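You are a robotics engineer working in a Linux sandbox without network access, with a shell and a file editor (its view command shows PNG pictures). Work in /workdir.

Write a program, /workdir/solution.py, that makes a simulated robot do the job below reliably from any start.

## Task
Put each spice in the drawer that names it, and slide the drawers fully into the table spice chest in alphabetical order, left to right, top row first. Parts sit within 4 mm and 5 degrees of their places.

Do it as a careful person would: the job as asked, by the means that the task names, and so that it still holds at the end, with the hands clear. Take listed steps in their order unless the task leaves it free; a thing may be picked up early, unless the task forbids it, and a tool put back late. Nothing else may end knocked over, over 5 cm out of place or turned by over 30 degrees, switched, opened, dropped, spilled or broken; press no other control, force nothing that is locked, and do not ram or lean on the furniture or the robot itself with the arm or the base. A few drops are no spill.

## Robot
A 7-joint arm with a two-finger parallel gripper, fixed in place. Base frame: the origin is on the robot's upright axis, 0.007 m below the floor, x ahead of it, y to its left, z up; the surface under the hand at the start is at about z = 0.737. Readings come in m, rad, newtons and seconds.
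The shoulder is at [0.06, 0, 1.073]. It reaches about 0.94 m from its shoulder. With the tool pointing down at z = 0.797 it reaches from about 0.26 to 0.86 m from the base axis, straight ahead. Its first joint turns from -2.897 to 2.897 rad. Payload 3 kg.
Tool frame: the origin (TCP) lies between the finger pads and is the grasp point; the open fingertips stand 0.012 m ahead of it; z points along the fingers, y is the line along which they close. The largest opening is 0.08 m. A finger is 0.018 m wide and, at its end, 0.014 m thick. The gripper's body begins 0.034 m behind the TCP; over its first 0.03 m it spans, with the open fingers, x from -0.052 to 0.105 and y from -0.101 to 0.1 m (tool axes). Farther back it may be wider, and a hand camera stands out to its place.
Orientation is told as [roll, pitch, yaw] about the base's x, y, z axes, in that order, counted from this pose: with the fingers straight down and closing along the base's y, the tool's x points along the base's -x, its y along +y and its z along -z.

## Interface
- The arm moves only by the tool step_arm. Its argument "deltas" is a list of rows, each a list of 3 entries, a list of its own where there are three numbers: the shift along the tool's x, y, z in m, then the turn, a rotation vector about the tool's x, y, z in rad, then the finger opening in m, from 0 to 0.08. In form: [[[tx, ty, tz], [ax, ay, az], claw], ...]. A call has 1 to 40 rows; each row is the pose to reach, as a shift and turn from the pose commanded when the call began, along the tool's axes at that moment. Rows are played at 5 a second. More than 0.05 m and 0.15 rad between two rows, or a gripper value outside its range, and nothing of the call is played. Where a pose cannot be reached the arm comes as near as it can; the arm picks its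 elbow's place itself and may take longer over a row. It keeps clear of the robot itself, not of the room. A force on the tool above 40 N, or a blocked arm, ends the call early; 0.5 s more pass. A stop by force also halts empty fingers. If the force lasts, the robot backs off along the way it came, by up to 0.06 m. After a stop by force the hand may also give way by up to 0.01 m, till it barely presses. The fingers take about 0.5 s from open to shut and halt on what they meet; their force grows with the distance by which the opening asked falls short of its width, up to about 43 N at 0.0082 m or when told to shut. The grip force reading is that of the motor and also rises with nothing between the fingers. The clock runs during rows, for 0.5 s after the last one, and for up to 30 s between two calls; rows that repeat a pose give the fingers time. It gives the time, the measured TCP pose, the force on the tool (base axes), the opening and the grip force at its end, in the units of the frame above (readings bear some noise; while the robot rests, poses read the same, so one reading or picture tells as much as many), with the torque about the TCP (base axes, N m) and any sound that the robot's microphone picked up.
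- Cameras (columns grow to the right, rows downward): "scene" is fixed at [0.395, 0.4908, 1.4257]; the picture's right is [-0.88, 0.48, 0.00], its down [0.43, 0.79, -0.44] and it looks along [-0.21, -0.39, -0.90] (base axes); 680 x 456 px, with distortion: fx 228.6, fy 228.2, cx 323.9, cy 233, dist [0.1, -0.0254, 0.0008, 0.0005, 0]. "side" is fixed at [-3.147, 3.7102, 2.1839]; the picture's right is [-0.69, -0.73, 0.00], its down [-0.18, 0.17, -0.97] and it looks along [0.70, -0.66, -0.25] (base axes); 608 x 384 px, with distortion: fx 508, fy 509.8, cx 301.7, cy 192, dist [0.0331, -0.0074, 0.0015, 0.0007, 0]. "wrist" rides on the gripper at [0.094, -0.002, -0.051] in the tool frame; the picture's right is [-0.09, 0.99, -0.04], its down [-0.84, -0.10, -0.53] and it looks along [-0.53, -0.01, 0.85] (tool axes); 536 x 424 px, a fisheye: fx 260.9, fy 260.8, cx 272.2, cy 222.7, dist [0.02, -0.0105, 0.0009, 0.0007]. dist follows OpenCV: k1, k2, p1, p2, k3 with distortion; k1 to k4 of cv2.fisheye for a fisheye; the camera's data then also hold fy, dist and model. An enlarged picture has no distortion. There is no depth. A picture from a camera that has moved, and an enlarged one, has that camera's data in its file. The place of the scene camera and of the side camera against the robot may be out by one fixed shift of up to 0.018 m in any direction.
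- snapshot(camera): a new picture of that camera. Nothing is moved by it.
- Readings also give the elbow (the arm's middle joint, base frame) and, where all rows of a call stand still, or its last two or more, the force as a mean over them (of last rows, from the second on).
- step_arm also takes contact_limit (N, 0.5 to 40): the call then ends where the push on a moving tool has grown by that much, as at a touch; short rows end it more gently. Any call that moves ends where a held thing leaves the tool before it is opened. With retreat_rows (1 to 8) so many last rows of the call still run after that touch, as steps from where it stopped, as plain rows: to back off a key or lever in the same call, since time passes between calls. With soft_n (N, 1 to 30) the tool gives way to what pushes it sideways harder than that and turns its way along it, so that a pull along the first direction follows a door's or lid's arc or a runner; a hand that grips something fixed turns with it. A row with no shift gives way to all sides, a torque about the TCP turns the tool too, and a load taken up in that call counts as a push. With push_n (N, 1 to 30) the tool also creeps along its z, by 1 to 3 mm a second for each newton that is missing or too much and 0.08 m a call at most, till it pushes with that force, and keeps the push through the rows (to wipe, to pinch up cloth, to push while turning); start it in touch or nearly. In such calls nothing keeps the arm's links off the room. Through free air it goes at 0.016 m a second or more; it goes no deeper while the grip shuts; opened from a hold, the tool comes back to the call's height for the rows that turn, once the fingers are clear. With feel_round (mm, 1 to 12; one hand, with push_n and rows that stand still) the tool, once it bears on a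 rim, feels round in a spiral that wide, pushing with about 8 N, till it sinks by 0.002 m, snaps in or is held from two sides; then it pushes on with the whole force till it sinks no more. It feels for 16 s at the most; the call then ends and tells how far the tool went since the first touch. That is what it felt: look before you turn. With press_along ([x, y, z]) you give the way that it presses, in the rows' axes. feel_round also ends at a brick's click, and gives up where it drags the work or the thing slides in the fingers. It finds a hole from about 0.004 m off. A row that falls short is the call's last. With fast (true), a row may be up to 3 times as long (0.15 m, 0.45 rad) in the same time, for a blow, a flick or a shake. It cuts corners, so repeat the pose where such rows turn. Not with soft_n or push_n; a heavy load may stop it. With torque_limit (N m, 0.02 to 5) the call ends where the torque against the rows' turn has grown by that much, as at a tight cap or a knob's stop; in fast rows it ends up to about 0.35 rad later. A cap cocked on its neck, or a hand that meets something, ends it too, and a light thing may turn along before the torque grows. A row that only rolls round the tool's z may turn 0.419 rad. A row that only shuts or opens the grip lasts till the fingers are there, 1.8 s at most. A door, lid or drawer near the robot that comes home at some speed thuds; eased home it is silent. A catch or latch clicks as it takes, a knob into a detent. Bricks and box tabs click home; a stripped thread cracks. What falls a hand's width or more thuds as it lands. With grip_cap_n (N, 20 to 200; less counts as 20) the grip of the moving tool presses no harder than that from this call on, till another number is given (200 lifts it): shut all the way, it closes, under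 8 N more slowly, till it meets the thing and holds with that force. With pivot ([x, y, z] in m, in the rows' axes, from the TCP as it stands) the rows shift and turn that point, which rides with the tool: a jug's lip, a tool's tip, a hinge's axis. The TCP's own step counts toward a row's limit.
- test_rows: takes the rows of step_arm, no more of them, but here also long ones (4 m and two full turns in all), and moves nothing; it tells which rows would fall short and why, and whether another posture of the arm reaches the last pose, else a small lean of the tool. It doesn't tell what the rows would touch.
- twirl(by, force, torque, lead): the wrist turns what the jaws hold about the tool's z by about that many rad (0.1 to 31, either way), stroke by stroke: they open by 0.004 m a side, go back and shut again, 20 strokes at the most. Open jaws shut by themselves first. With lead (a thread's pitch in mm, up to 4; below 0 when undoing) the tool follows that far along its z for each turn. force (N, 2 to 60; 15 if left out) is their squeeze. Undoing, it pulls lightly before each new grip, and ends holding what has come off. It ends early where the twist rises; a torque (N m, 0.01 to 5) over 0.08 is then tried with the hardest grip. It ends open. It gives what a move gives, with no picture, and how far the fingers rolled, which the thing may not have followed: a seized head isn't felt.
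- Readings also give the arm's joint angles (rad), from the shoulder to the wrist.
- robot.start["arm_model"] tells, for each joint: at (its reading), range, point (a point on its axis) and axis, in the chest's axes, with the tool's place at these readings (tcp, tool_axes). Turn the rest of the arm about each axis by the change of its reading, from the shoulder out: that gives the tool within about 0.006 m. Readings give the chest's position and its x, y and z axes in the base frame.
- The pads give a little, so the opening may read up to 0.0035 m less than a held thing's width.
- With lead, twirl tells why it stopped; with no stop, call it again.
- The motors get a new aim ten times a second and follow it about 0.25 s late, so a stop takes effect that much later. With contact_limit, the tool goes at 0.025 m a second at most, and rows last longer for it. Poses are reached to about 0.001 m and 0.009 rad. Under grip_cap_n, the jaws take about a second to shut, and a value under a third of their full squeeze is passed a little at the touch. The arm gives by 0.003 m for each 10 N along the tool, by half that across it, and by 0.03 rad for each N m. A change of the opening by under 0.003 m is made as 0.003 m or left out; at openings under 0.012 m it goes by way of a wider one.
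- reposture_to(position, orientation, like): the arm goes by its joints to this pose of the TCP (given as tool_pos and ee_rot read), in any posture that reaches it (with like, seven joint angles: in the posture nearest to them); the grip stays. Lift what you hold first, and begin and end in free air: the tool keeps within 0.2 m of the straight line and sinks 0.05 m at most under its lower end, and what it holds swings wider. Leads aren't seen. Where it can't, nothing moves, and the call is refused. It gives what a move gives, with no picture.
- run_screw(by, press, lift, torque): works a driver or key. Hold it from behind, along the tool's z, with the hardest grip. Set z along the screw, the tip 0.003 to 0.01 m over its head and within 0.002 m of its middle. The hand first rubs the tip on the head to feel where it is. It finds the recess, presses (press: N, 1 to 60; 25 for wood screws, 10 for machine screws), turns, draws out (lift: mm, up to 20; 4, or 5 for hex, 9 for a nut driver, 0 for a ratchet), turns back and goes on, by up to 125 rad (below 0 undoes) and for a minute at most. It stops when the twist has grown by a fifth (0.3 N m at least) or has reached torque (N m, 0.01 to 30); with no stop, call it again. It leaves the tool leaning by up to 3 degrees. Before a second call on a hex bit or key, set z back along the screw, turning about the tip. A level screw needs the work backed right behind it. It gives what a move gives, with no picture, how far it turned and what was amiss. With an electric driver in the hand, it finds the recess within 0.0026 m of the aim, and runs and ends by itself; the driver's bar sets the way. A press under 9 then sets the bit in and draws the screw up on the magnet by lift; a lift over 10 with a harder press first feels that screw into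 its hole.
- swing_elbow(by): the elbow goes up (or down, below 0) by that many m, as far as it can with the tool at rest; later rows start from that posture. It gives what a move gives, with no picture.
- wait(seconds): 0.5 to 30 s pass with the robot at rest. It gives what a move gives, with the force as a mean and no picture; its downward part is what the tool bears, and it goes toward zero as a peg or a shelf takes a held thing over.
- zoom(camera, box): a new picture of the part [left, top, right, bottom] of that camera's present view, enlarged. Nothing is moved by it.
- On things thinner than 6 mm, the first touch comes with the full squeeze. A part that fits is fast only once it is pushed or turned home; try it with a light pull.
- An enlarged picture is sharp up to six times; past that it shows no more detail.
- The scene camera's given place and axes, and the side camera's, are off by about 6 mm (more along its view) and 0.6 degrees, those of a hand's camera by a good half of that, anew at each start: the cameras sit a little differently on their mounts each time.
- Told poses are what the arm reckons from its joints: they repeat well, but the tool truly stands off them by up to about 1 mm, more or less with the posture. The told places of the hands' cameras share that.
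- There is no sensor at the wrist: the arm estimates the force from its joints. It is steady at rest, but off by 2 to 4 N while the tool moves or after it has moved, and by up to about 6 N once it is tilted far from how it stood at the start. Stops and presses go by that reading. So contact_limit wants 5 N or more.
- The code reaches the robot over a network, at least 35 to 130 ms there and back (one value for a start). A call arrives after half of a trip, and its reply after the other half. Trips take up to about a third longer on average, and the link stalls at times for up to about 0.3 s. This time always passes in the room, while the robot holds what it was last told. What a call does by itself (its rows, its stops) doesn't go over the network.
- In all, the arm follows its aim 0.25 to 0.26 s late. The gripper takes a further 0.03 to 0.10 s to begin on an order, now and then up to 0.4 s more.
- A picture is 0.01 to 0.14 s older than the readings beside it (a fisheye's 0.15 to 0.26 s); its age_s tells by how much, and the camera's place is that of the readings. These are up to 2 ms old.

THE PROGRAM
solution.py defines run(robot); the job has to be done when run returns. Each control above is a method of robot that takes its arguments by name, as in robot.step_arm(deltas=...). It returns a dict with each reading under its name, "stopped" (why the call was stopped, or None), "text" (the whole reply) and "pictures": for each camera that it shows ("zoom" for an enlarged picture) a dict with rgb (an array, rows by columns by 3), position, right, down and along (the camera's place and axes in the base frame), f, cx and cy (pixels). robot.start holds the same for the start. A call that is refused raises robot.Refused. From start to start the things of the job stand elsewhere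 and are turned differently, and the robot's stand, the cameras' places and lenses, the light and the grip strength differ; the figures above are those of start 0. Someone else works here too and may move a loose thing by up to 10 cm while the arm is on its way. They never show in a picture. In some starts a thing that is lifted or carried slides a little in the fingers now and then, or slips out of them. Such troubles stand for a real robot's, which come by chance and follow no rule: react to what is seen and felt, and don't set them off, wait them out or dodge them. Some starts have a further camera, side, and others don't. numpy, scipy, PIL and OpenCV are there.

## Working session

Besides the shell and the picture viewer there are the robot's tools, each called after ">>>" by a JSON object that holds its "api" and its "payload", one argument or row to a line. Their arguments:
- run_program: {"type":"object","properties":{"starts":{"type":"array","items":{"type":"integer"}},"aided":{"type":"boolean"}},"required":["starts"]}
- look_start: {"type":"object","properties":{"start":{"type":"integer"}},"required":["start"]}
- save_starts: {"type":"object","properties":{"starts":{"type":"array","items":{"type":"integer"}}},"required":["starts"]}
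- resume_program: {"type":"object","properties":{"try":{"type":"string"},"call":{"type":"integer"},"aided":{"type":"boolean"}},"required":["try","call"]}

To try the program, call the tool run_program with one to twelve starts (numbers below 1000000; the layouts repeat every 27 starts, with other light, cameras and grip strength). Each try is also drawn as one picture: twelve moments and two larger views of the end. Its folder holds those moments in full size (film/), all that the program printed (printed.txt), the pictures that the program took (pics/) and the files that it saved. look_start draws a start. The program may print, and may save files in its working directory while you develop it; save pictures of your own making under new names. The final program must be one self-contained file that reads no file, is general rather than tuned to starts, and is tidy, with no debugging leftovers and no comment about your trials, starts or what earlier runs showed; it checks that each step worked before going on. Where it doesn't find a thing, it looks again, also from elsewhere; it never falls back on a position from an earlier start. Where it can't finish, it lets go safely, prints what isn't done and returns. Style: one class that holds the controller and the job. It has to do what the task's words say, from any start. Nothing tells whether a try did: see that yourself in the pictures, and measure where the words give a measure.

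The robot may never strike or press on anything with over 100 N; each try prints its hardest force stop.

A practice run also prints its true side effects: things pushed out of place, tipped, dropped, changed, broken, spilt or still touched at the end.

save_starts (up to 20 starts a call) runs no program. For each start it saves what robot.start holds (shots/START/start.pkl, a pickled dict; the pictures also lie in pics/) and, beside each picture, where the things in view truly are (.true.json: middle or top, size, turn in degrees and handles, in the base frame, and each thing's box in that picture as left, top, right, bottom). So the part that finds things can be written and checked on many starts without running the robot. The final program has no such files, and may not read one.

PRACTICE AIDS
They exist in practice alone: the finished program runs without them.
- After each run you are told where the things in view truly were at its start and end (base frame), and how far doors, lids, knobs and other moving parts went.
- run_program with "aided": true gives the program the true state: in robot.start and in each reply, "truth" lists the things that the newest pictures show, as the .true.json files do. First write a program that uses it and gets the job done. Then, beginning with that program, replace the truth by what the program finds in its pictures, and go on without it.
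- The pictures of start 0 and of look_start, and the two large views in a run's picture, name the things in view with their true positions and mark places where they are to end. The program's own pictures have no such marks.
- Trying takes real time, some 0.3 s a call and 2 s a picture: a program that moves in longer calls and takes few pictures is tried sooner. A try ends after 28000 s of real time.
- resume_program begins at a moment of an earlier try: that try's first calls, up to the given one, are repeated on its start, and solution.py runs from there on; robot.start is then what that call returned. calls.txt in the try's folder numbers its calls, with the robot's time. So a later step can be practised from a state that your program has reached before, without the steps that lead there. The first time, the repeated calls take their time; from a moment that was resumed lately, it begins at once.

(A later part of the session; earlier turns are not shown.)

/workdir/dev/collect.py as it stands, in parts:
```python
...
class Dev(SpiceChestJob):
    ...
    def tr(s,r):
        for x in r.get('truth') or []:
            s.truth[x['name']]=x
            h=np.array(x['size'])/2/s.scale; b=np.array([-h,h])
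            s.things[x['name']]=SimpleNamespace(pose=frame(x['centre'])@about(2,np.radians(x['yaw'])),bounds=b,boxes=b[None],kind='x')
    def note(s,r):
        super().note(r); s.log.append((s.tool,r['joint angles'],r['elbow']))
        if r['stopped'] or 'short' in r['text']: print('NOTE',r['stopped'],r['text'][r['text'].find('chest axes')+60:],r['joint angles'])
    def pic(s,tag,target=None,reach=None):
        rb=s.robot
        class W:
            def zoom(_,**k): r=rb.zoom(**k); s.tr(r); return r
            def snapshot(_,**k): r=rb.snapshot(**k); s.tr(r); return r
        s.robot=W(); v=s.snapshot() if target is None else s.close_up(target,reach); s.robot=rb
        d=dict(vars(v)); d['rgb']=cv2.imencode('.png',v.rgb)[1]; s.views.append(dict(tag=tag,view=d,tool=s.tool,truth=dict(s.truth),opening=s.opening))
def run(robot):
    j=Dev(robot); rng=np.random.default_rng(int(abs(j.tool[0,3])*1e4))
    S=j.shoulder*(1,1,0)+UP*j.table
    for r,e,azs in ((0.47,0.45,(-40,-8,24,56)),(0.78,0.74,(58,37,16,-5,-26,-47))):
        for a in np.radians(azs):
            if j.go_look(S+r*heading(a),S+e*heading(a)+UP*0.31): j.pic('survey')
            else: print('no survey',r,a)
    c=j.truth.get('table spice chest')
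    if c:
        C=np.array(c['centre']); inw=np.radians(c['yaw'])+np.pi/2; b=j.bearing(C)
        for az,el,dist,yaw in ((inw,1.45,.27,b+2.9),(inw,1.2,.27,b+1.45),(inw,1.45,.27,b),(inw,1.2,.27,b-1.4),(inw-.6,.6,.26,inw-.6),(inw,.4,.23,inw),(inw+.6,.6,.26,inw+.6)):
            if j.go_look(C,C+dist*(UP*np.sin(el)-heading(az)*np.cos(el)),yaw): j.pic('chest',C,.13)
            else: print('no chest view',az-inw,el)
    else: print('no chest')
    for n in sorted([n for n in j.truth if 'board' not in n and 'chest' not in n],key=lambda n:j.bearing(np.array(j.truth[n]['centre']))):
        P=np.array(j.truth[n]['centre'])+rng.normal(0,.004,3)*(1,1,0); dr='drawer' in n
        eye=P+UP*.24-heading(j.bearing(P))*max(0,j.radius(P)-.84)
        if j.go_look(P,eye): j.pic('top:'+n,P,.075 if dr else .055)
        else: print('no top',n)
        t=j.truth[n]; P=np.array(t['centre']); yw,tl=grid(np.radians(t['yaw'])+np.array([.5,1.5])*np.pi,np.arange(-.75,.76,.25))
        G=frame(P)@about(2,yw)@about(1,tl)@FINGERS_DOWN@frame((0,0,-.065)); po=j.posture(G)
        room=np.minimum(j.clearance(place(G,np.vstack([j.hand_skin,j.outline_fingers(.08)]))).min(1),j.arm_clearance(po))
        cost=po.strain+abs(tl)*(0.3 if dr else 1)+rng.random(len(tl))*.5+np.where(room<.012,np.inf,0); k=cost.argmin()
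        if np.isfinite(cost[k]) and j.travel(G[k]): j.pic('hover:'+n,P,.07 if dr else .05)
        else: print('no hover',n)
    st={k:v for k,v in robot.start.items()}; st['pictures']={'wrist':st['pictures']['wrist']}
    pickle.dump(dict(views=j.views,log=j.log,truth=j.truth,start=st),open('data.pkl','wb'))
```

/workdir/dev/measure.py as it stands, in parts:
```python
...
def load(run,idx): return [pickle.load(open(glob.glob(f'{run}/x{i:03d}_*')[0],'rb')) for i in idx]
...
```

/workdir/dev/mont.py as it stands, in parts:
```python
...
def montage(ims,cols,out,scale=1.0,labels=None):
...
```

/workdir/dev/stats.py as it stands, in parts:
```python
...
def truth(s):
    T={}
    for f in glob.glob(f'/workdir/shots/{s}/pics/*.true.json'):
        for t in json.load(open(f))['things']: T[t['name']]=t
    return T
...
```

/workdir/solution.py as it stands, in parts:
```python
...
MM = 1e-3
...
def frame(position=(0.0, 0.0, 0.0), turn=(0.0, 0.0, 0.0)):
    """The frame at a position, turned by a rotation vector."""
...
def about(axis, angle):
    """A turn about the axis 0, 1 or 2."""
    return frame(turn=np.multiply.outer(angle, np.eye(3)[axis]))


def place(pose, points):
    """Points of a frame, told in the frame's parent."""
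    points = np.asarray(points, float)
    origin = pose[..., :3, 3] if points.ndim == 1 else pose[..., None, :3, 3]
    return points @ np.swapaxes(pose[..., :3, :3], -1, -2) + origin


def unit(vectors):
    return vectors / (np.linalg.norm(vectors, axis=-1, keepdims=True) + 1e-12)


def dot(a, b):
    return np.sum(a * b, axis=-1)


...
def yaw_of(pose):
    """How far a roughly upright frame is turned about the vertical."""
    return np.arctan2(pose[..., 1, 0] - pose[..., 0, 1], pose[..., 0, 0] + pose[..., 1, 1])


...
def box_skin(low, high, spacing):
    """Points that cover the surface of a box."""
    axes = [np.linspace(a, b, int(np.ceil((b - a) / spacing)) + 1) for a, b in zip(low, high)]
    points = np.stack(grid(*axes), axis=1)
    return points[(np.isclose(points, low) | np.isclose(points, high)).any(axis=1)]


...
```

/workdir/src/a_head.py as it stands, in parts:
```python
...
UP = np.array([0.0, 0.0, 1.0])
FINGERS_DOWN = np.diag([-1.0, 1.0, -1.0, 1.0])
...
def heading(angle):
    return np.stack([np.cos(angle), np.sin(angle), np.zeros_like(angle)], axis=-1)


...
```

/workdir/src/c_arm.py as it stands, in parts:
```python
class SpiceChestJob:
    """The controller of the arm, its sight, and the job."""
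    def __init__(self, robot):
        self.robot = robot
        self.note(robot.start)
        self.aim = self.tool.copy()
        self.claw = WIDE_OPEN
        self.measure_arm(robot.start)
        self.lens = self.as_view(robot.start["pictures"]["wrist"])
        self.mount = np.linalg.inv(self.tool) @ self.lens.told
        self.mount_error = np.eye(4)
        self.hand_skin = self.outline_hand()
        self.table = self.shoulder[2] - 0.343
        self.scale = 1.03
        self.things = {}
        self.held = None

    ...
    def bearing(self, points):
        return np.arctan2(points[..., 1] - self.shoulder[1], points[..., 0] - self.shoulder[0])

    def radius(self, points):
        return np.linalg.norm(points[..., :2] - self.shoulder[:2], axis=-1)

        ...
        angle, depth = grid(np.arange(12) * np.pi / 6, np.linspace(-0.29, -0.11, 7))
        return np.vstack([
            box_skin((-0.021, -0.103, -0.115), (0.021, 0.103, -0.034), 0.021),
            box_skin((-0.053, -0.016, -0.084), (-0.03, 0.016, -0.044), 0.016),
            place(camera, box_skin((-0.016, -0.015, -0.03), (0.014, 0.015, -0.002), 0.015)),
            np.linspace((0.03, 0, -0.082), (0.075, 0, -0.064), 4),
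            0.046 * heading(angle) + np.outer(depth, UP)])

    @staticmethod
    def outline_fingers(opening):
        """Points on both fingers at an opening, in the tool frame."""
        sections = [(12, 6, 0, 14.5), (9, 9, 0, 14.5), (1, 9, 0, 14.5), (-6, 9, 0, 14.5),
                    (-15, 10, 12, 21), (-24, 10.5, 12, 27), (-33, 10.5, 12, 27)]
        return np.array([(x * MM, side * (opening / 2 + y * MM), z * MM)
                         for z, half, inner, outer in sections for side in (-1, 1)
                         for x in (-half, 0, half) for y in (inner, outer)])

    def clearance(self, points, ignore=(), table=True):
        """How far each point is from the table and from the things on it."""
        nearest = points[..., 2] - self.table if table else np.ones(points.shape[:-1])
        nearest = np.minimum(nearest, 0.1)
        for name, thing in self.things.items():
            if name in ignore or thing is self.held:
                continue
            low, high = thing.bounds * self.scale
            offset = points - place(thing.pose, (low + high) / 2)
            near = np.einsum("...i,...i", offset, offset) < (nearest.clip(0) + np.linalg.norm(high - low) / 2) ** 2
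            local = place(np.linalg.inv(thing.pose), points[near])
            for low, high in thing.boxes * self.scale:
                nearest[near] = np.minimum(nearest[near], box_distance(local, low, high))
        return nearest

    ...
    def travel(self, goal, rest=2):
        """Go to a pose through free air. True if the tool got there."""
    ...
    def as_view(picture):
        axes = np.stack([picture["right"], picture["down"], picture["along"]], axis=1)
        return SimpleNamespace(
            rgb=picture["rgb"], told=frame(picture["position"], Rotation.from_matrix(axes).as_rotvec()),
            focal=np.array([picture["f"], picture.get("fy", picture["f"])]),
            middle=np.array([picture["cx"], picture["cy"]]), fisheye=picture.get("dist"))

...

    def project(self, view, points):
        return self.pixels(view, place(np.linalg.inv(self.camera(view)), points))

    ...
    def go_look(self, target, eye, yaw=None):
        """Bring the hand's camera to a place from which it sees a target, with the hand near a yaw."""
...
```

View /workdir/view/a.png

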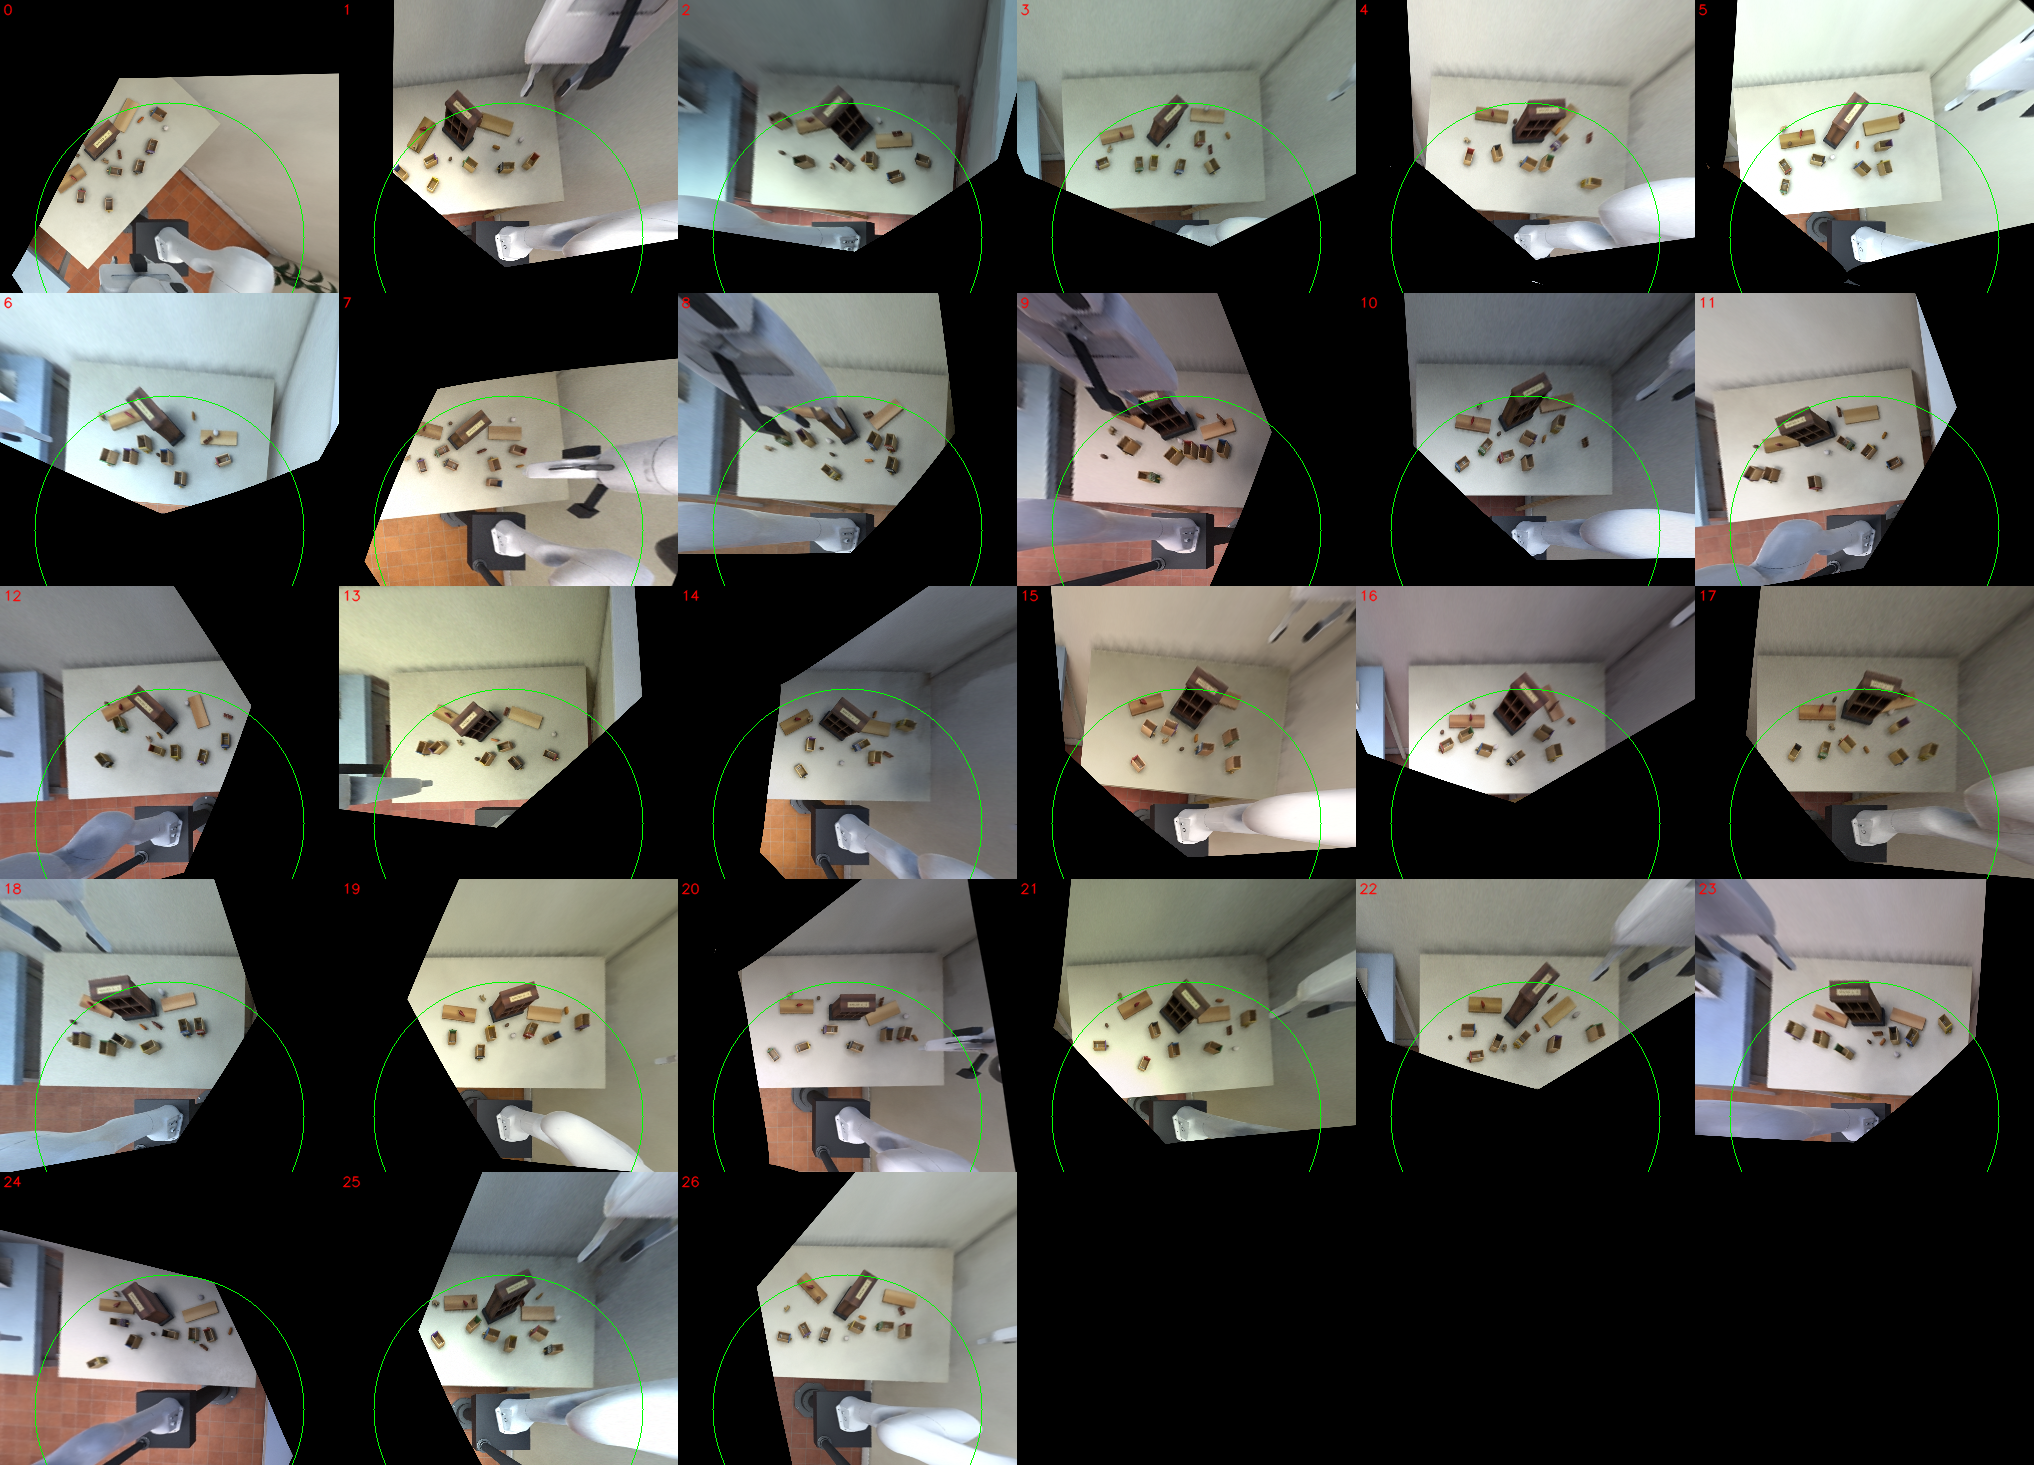

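```bash
cd /workdir; cat > src/d_table.py <<'E'
    def flatten(self, view, plane, half, pitch):
        """A view as it falls on a frame's xy plane (x along the columns), and where that is valid."""
        xs, ys = (np.arange(-round(h / pitch), round(h / pitch) + 1) * pitch for h in np.broadcast_to(half, 2))
        points = np.stack([*np.meshgrid(xs, ys), np.zeros((len(ys), len(xs)))], axis=-1)
        seen = place(np.linalg.inv(self.camera(view)) @ plane, points)
        spots = self.pixels(view, seen).astype(np.float32)
        shrink = pitch * view.focal[0] / np.linalg.norm(seen[len(ys) // 2, len(xs) // 2])
        rgb = view.rgb.astype(np.float32)
        if shrink > 1.3:
            rgb = cv2.GaussianBlur(rgb, (0, 0), 0.35 * shrink)
        image = cv2.remap(rgb, spots, None, cv2.INTER_LINEAR, borderMode=cv2.BORDER_REPLICATE)
        valid = cv2.remap(view.free, spots, None, cv2.INTER_NEAREST) > 0
        return image, valid & (unit(seen)[..., 2] > 0.5)

    # The table.

    def find_table(self, views):
        """Fit the table's outline. Its frame has x away from the robot."""
        pitch, half = 0.008, 1.2
        middle = np.array([self.shoulder[0] + 0.5, 0.0, self.table])
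        tensor = 0.0
        for view in views:
            image, valid = self.flatten(view, frame(middle), half, pitch)
            tensor += edge_tensor(image, 0.02) * ndimage.binary_erosion(valid, iterations=3)[..., None]
        tensor /= np.maximum(tensor[..., :1] + tensor[..., 2:], 1.0) ** 0.5
        size = len(tensor)
        depth, width = np.round(TABLE_HALF / pitch).astype(int)
        best = -np.inf
        for yaw in np.radians(np.arange(-80, 80, 1.0)):
            c, s = np.cos(yaw), np.sin(yaw)
            crosswise = tensor @ np.float32([c * c - s * s, 4 * c * s, s * s - c * c])
            turn = cv2.getRotationMatrix2D((size // 2, size // 2), np.degrees(yaw), 1)
            crosswise = cv2.GaussianBlur(cv2.warpAffine(crosswise, turn, (size, size)), (0, 0), 1.5)
            long_side = cv2.blur(crosswise, (1, 2 * width + 1))
            short_side = -cv2.blur(crosswise, (2 * depth + 1, 1))
            score = sum(np.roll(long_side, side * depth, 1) + np.roll(short_side, side * width, 0) for side in (-1, 1))
            offsets = (np.arange(size) - size // 2) * pitch
            robot = place(about(2, -yaw), self.shoulder - middle)
            score[:, abs(offsets - TABLE_HALF[0] - robot[0] - 0.2) > 0.15] = -np.inf
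            score[abs(offsets - robot[1]) > TABLE_HALF[1]] = -np.inf
            row, column = np.unravel_index(score.argmax(), score.shape)
            if score[row, column] > best:
                best = score[row, column]
                self.table_pose = frame(middle) @ about(2, yaw) @ frame((offsets[column], offsets[row], 0))
        return best

E
cat > src/b_models.py <<'E'
TABLE_HALF = np.array([0.43, 0.65])


def edge_tensor(image, faint, blur=0.8):
    """For each pixel the direction of its colour edge as (xx, xy, yy), of trace 1 where well above faint."""
    tone = cv2.GaussianBlur(np.log(image + 12.0), (0, 0), blur)
    dx, dy = cv2.Sobel(tone, -1, 1, 0, scale=1 / 8), cv2.Sobel(tone, -1, 0, 1, scale=1 / 8)
    tensor = np.stack([(dx * dx).mean(axis=2), (dx * dy).mean(axis=2), (dy * dy).mean(axis=2)], axis=-1)
    return tensor / (tensor[..., :1] + tensor[..., 2:] + faint ** 2)


E
python3 - <<'E'
import re
s=open('/workdir/src/c_arm.py').read()
old=s[s.index("    @staticmethod\n    def as_view"):s.index("    def project(")]
new='''    def as_view(self, picture, on_hand=True):
        """A picture with its camera's data, and a mask of the pixels that the hand leaves free."""
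        axes = np.stack([picture["right"], picture["down"], picture["along"]], axis=1)
        view = SimpleNamespace(
            rgb=picture["rgb"], told=frame(picture["position"], Rotation.from_matrix(axes).as_rotvec()),
            focal=np.array([picture["f"], picture.get("fy", picture["f"])]),
            middle=np.array([picture["cx"], picture["cy"]]), model=picture.get("model"), dist=picture.get("dist"),
            on_hand=on_hand, free=np.ones(picture["rgb"].shape[:2], np.uint8))
        if on_hand:
            tool = np.linalg.inv(self.camera(view)) @ self.tool
            sections = self.outline_fingers(self.opening).reshape(-1, 2, 6, 3)
            parts = [sections[k:k + 2, side].reshape(-1, 3) for k in range(len(sections) - 1) for side in (0, 1)]
            parts += [box_skin((0.0, y, -0.08), (0.021, y + 0.02, -0.034), 1) for y in np.arange(-5, 5) * 0.02]
            for part in parts:
                grown = (part[:, None] + 1.5 * MM * np.vstack([np.eye(3), -np.eye(3)])).reshape(-1, 3)
                cv2.fillConvexPoly(view.free, cv2.convexHull(self.pixels(view, place(tool, grown)).astype(np.int32)), 0)
        return view

    def camera(self, view):
        return view.told @ self.mount_error if view.on_hand else view.told

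    @staticmethod
    def pixels(view, points):
        """Where points of the camera's frame show in a view."""
        flat = points[..., :2] / np.maximum(points[..., 2:], 1e-3)
        if view.model == "fisheye":
            angle = np.arctan2(np.linalg.norm(points[..., :2], axis=-1), points[..., 2])[..., None]
            flat = unit(points[..., :2]) * angle * np.polyval(np.r_[view.dist[::-1], 1.0], angle ** 2)
        elif view.dist is not None:
            flat = flat * np.polyval([view.dist[1], view.dist[0], 1.0], np.minimum(dot(flat, flat), 4.0))[..., None]
        return flat * view.focal + view.middle

'''
s=s.replace(old,new).replace('''        self.mount_error = np.eye(4)
''','').replace('''        self.lens = self''','''        self.mount_error = np.eye(4)
        self.lens = self''').replace('''        self.scale = 1.03
''','''        self.table_pose = None
        self.scale = 1.03
''').replace('''        nearest = np.minimum(nearest, 0.1)
''','''        nearest = np.minimum(nearest, 0.1)
        if self.table_pose is not None:
            x, y, z = np.moveaxis(place(np.linalg.inv(self.table_pose), points), -1, 0)
            to_walls = np.minimum(TABLE_HALF[0] - x, TABLE_HALF[1] + y)
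            nearest = np.minimum(nearest, to_walls + np.interp(z, (0.14, 0.2), (0.02, -0.02)))
''')
open('/workdir/src/c_arm.py','w').write(s)
E
cat > dev/build.sh <<'E'
#!/bin/bash
cd /workdir; cat src/[a-y]_*.py > dev/core.py; if [ -n "$1" ]; then cat dev/core.py "$@" > solution.py; fi
E
chmod +x dev/build.sh; dev/build.sh
cat > dev/t_table.py <<'E'
import sys,pickle,time; sys.path.insert(0,'/workdir/dev')
from core import *; from mont import montage; from stats import truth
class Fake:
    def __init__(s,st): s.start=st
ims=[]
for s in range(40):
    st=pickle.load(open(f'/workdir/shots/{s}/start.pkl','rb')); j=SpiceChestJob(Fake(st)); sc=j.as_view(st['pictures']['scene'],False); t=time.time()
    b=j.find_table([sc,j.lens]); P=place(np.linalg.inv(j.table_pose),np.array([t['centre'] for t in truth(s).values()]))
    print(s,round(b,2),j.table_pose[:2,3].round(3),np.degrees(yaw_of(j.table_pose)).round(),P.min(0)[:2].round(2),P.max(0)[:2].round(2),place(np.linalg.inv(j.table_pose),j.tool[:3,3]).round(2),round(time.time()-t,1))
    if s in(1,5):
        d=pickle.load(open(f'runs/007_start{s}/data.pkl','rb')); H=np.vstack([place(np.linalg.inv(j.table_pose)@l[0],j.hand_skin) for l in d['log']]); print('   hand',H[H[:,1].argmin()])
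    o=[]
    for v in (sc,j.lens):
        im,va=j.flatten(v,j.table_pose,(.53,.75),.008); im=(im*va[...,None])[...,::-1].astype(np.uint8).copy(); h,w=im.shape[:2]
        for a in(-1,1):
            for b in(-1,1): cv2.circle(im,(w//2+a*54,h//2+b*81),2,(0,0,255),-1)
        o.append(im)
    ims.append(np.hstack(o))
montage(ims,7,'view/a.png',1,range(40))
E
python3 dev/t_table.py
```

```text
0 2.32 [0.619 0.415] 47.0 [-0.25 -0.41] [0.11 0.3 ] [-0.34  0.3   0.36] 0.2
1 2.11 [0.65  0.317] 7.0 [-0.23 -0.43] [0.13 0.4 ] [-0.22 -0.09  0.34] 0.2
   hand [-0.30296429 -0.78137925  0.46550945]
2 2.96 [ 0.662 -0.045] -3.0 [-0.21 -0.45] [0.15 0.45] [-0.26  0.32  0.33] 0.2
3 3.24 [0.688 0.151] 3.0 [-0.21 -0.41] [0.17 0.41] [-0.24 -0.34  0.4 ] 0.2
4 2.22 [ 0.648 -0.006] -4.0 [-0.23 -0.4 ] [0.18 0.39] [-0.3  -0.39  0.32] 0.2
5 2.68 [0.67  0.173] 6.0 [-0.26 -0.41] [0.12 0.38] [-0.16 -0.17  0.32] 0.2
   hand [-0.16299156 -0.75222149  0.48507257]
6 2.18 [ 0.688 -0.001] -4.0 [-0.3  -0.37] [0.11 0.41] [-0.26  0.14  0.28] 0.2
7 1.97 [0.622 0.248] 6.0 [-0.27 -0.33] [0.14 0.4 ] [-0.21  0.    0.39] 0.2
8 2.47 [0.674 0.024] -4.0 [-0.27 -0.33] [0.14 0.44] [-0.31 -0.34  0.32] 0.2
9 2.23 [0.657 0.261] -2.0 [-0.28 -0.51] [0.13 0.24] [-0.24 -0.55  0.31] 0.2
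10 2.48 [0.728 0.056] 0.0 [-0.24 -0.46] [0.2  0.35] [-0.32 -0.11  0.34] 0.2
11 3.11 [0.626 0.276] 8.0 [-0.26 -0.46] [0.19 0.42] [-0.34  0.2   0.35] 0.2
12 2.92 [0.678 0.03 ] 3.0 [-0.22 -0.42] [0.17 0.38] [-0.29  0.35  0.34] 0.2
13 3.0 [0.651 0.139] 2.0 [-0.2  -0.43] [0.14 0.4 ] [-0.27 -0.12  0.39] 0.2
14 2.2 [0.64  0.096] 0.0 [-0.24 -0.45] [0.14 0.44] [-0.41 -0.41  0.29] 0.2
15 2.21 [0.698 0.01 ] -6.0 [-0.31 -0.32] [0.21 0.29] [-0.14 -0.03  0.32] 0.2
16 2.33 [0.656 0.136] 0.0 [-0.2  -0.42] [0.17 0.42] [-0.18 -0.07  0.38] 0.2
17 2.74 [0.688 0.056] 0.0 [-0.23 -0.44] [0.16 0.39] [-0.41 -0.38  0.34] 0.2
18 2.94 [0.683 0.174] -1.0 [-0.2  -0.38] [0.16 0.44] [-0.19 -0.35  0.39] 0.2
19 2.68 [0.68  0.032] 0.0 [-0.22 -0.47] [0.14 0.35] [-0.37 -0.28  0.37] 0.2
20 2.8 [0.679 0.034] 1.0 [-0.21 -0.45] [0.17 0.46] [-0.22 -0.16  0.28] 0.2
21 2.86 [0.641 0.102] 4.0 [-0.22 -0.49] [0.21 0.45] [-0.23 -0.04  0.34] 0.2
22 2.46 [0.68  0.024] 0.0 [-0.24 -0.46] [0.14 0.45] [-0.28  0.06  0.36] 0.2
23 3.0 [ 0.639 -0.028] -3.0 [-0.16 -0.49] [0.07 0.46] [-0.17 -0.03  0.34] 0.2
24 2.28 [0.659 0.059] -3.0 [-0.32 -0.45] [0.13 0.38] [-0.22  0.24  0.33] 0.2
25 2.03 [0.641 0.047] -1.0 [-0.2  -0.37] [0.16 0.42] [-0.25  0.06  0.36] 0.2
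26 2.29 [ 0.687 -0.02 ] -2.0 [-0.19 -0.32] [0.13 0.43] [-0.31 -0.31  0.31] 0.2
27 2.49 [0.625 0.41 ] 47.0 [-0.25 -0.4 ] [0.11 0.31] [-0.38 -0.05  0.37] 0.2
28 2.05 [0.664 0.317] 6.0 [-0.24 -0.43] [0.12 0.4 ] [-0.32  0.05  0.36] 0.2
29 2.7 [ 0.653 -0.047] -4.0 [-0.19 -0.45] [0.16 0.45] [-0.25  0.28  0.37] 0.2
30 2.36 [0.69  0.165] 2.0 [-0.21 -0.42] [0.17 0.4 ] [-0.28 -0.33  0.3 ] 0.2
31 2.64 [ 0.656 -0.003] -2.0 [-0.25 -0.4 ] [0.18 0.38] [-0.26  0.2   0.32] 0.2
32 2.71 [0.668 0.146] 5.0 [-0.26 -0.39] [0.13 0.4 ] [-0.34  0.36  0.38] 0.2
33 2.33 [ 0.67  -0.026] -5.0 [-0.28 -0.34] [0.13 0.43] [-0.24  0.08  0.29] 0.2
34 2.17 [0.613 0.263] 6.0 [-0.26 -0.34] [0.15 0.38] [-0.15 -0.27  0.36] 0.2
35 2.34 [0.657 0.029] -2.0 [-0.25 -0.33] [0.17 0.44] [-0.28 -0.28  0.3 ] 0.2
36 2.67 [0.636 0.076] -3.0 [-0.26 -0.33] [0.15 0.42] [-0.22 -0.18  0.39] 0.2
37 2.82 [0.744 0.064] 0.0 [-0.26 -0.46] [0.18 0.35] [-0.26 -0.23  0.36] 0.2
38 2.52 [0.652 0.275] 6.0 [-0.28 -0.47] [0.17 0.42] [-0.23 -0.36  0.35] 0.2
39 2.7 [0.671 0.03 ] 3.0 [-0.21 -0.42] [0.18 0.38] [-0.33 -0.27  0.39] 0.2
```

View /workdir/view/a.png

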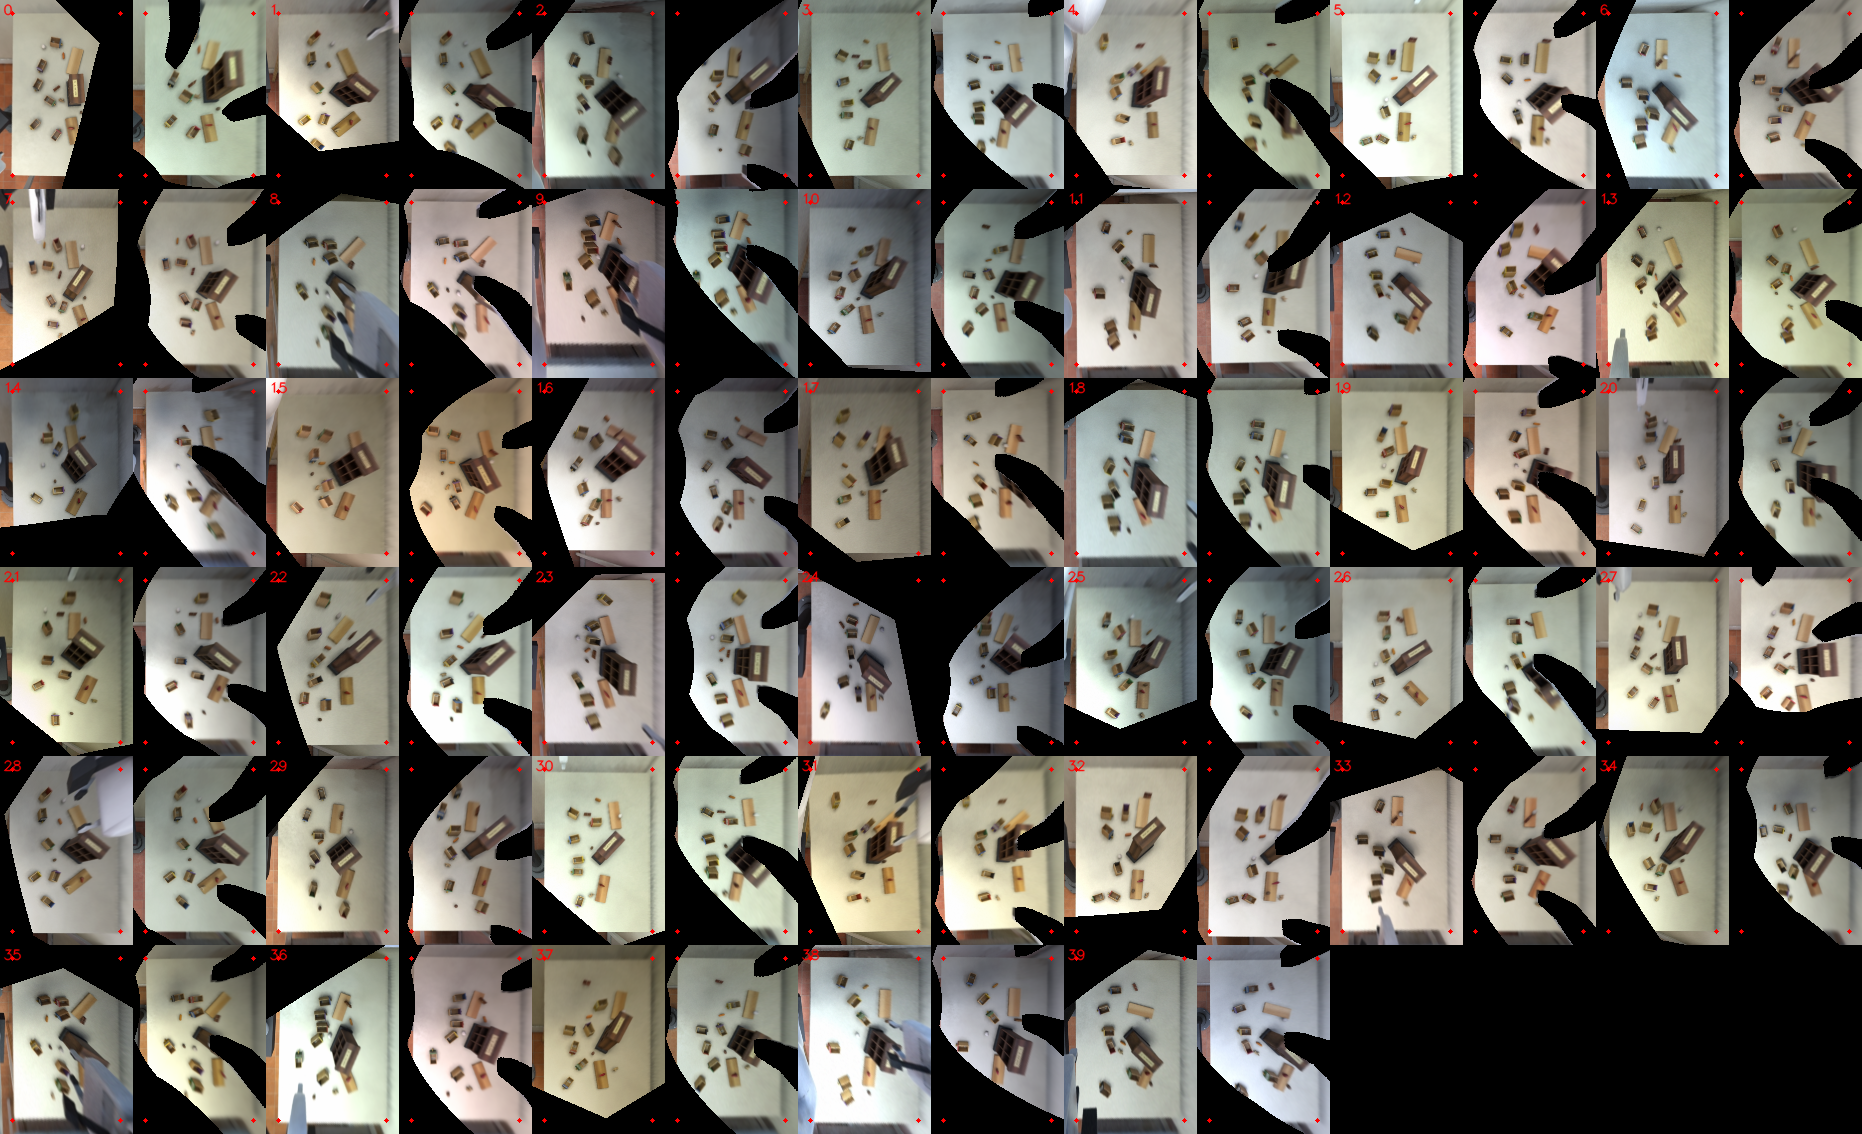

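```bash
cd /workdir; cat >> src/d_table.py <<'E'
    def outline_table(self):
        """Find the table from the first pictures, then again with views from over its middle to both ends."""
        views = [self.lens, self.as_view(self.robot.start["pictures"]["scene"], on_hand=False)]
        self.find_table(views)
        for yaw in (-1.2, 1.2):
            if self.travel(self.table_pose @ frame((-0.18, 0, 0.32)) @ about(2, yaw) @ FINGERS_DOWN):
                views.append(self.snapshot())
        self.find_table(views)
        return views

    def survey(self, shift=0.0):
        """Pictures of the whole table from above."""
        spots = [(-0.2, y) for y in np.linspace(0.42, -0.42, 4)] + [(0.1, y) for y in np.linspace(-0.42, 0.42, 5)]
        views = []
        for x, y in spots:
            target = place(self.table_pose, (x + shift, y * (1 - 4 * abs(shift)), 0))
            if self.go_above(target, 0.31):
                views.append(self.snapshot())
        return views

    def go_above(self, target, height):
        """Bring the camera as nearly over a target as the arm and the room allow."""
        inward = -heading(self.bearing(target))
        to_middle = unit((self.table_pose[:3, 3] - target) * (1, 1, 0))
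        eye = target + height * UP + inward * max(self.radius(target) - 0.82, 0)
        return any(self.go_look(target, eye + shift) for shift in (0, 0.05 * inward, 0.06 * to_middle, 0.13 * to_middle))

E
python3 - <<'E'
s=open('/workdir/dev/collect.py').read()
a=s.index("    S=j.shoulder"); b=s.index("    c=j.truth.get")
s=s[:a]+"    j.tag='table'; j.outline_table(); j.tag='survey'; n=len(j.survey())\n    if n<9: print('survey',n)\n"+s[b:]
a=s.index("    def pic("); b=s.index("def run")
s=s[:a]+'''    def keep(s,f,*a):
        rb=s.robot
        class W:
            def zoom(_,**k): r=rb.zoom(**k); s.tr(r); return r
            def snapshot(_,**k): r=rb.snapshot(**k); s.tr(r); return r
        s.robot=W(); v=f(*a); s.robot=rb
        d=dict(vars(v)); d['rgb']=cv2.imencode('.png',v.rgb)[1]; d['free']=cv2.imencode('.png',v.free)[1]; s.views.append(dict(tag=s.tag,view=d,tool=s.tool,truth=dict(s.truth),opening=s.opening)); return v
    def snapshot(s): return s.keep(super().snapshot)
    def pic(s,tag,*a): s.tag=tag; s.keep(s.close_up,*a)
'''+s[b:]
s=s.replace("; st['pictures']={'wrist':st['pictures']['wrist']}","").replace("r['text'][r['text'].find('chest axes')+60:],r['joint angles'])","r['joint angles'])")
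s=s.replace("    c=j.truth.get('table spice chest')\n","""    if 'table spice chest' not in j.truth:
        for x in (0,.1,-.08):
            j.go_above(place(j.table_pose,(x,0,0)),.4); j.tag='extra'; j.snapshot()
    c=j.truth.get('table spice chest')\n""")
s=s.replace("np.array([.5,1.5])*np.pi,","np.array([.5,1.5,.3,.7,1.3,1.7,0,1])*np.pi,").replace("cost=po.strain+","cost=po.strain+4*abs(np.cos(yw-np.radians(t['yaw'])))+")
open('/workdir/dev/collect.py','w').write(s)
E
dev/build.sh dev/collect.py; rm -rf runs/007*
```

```text
(no output)
```

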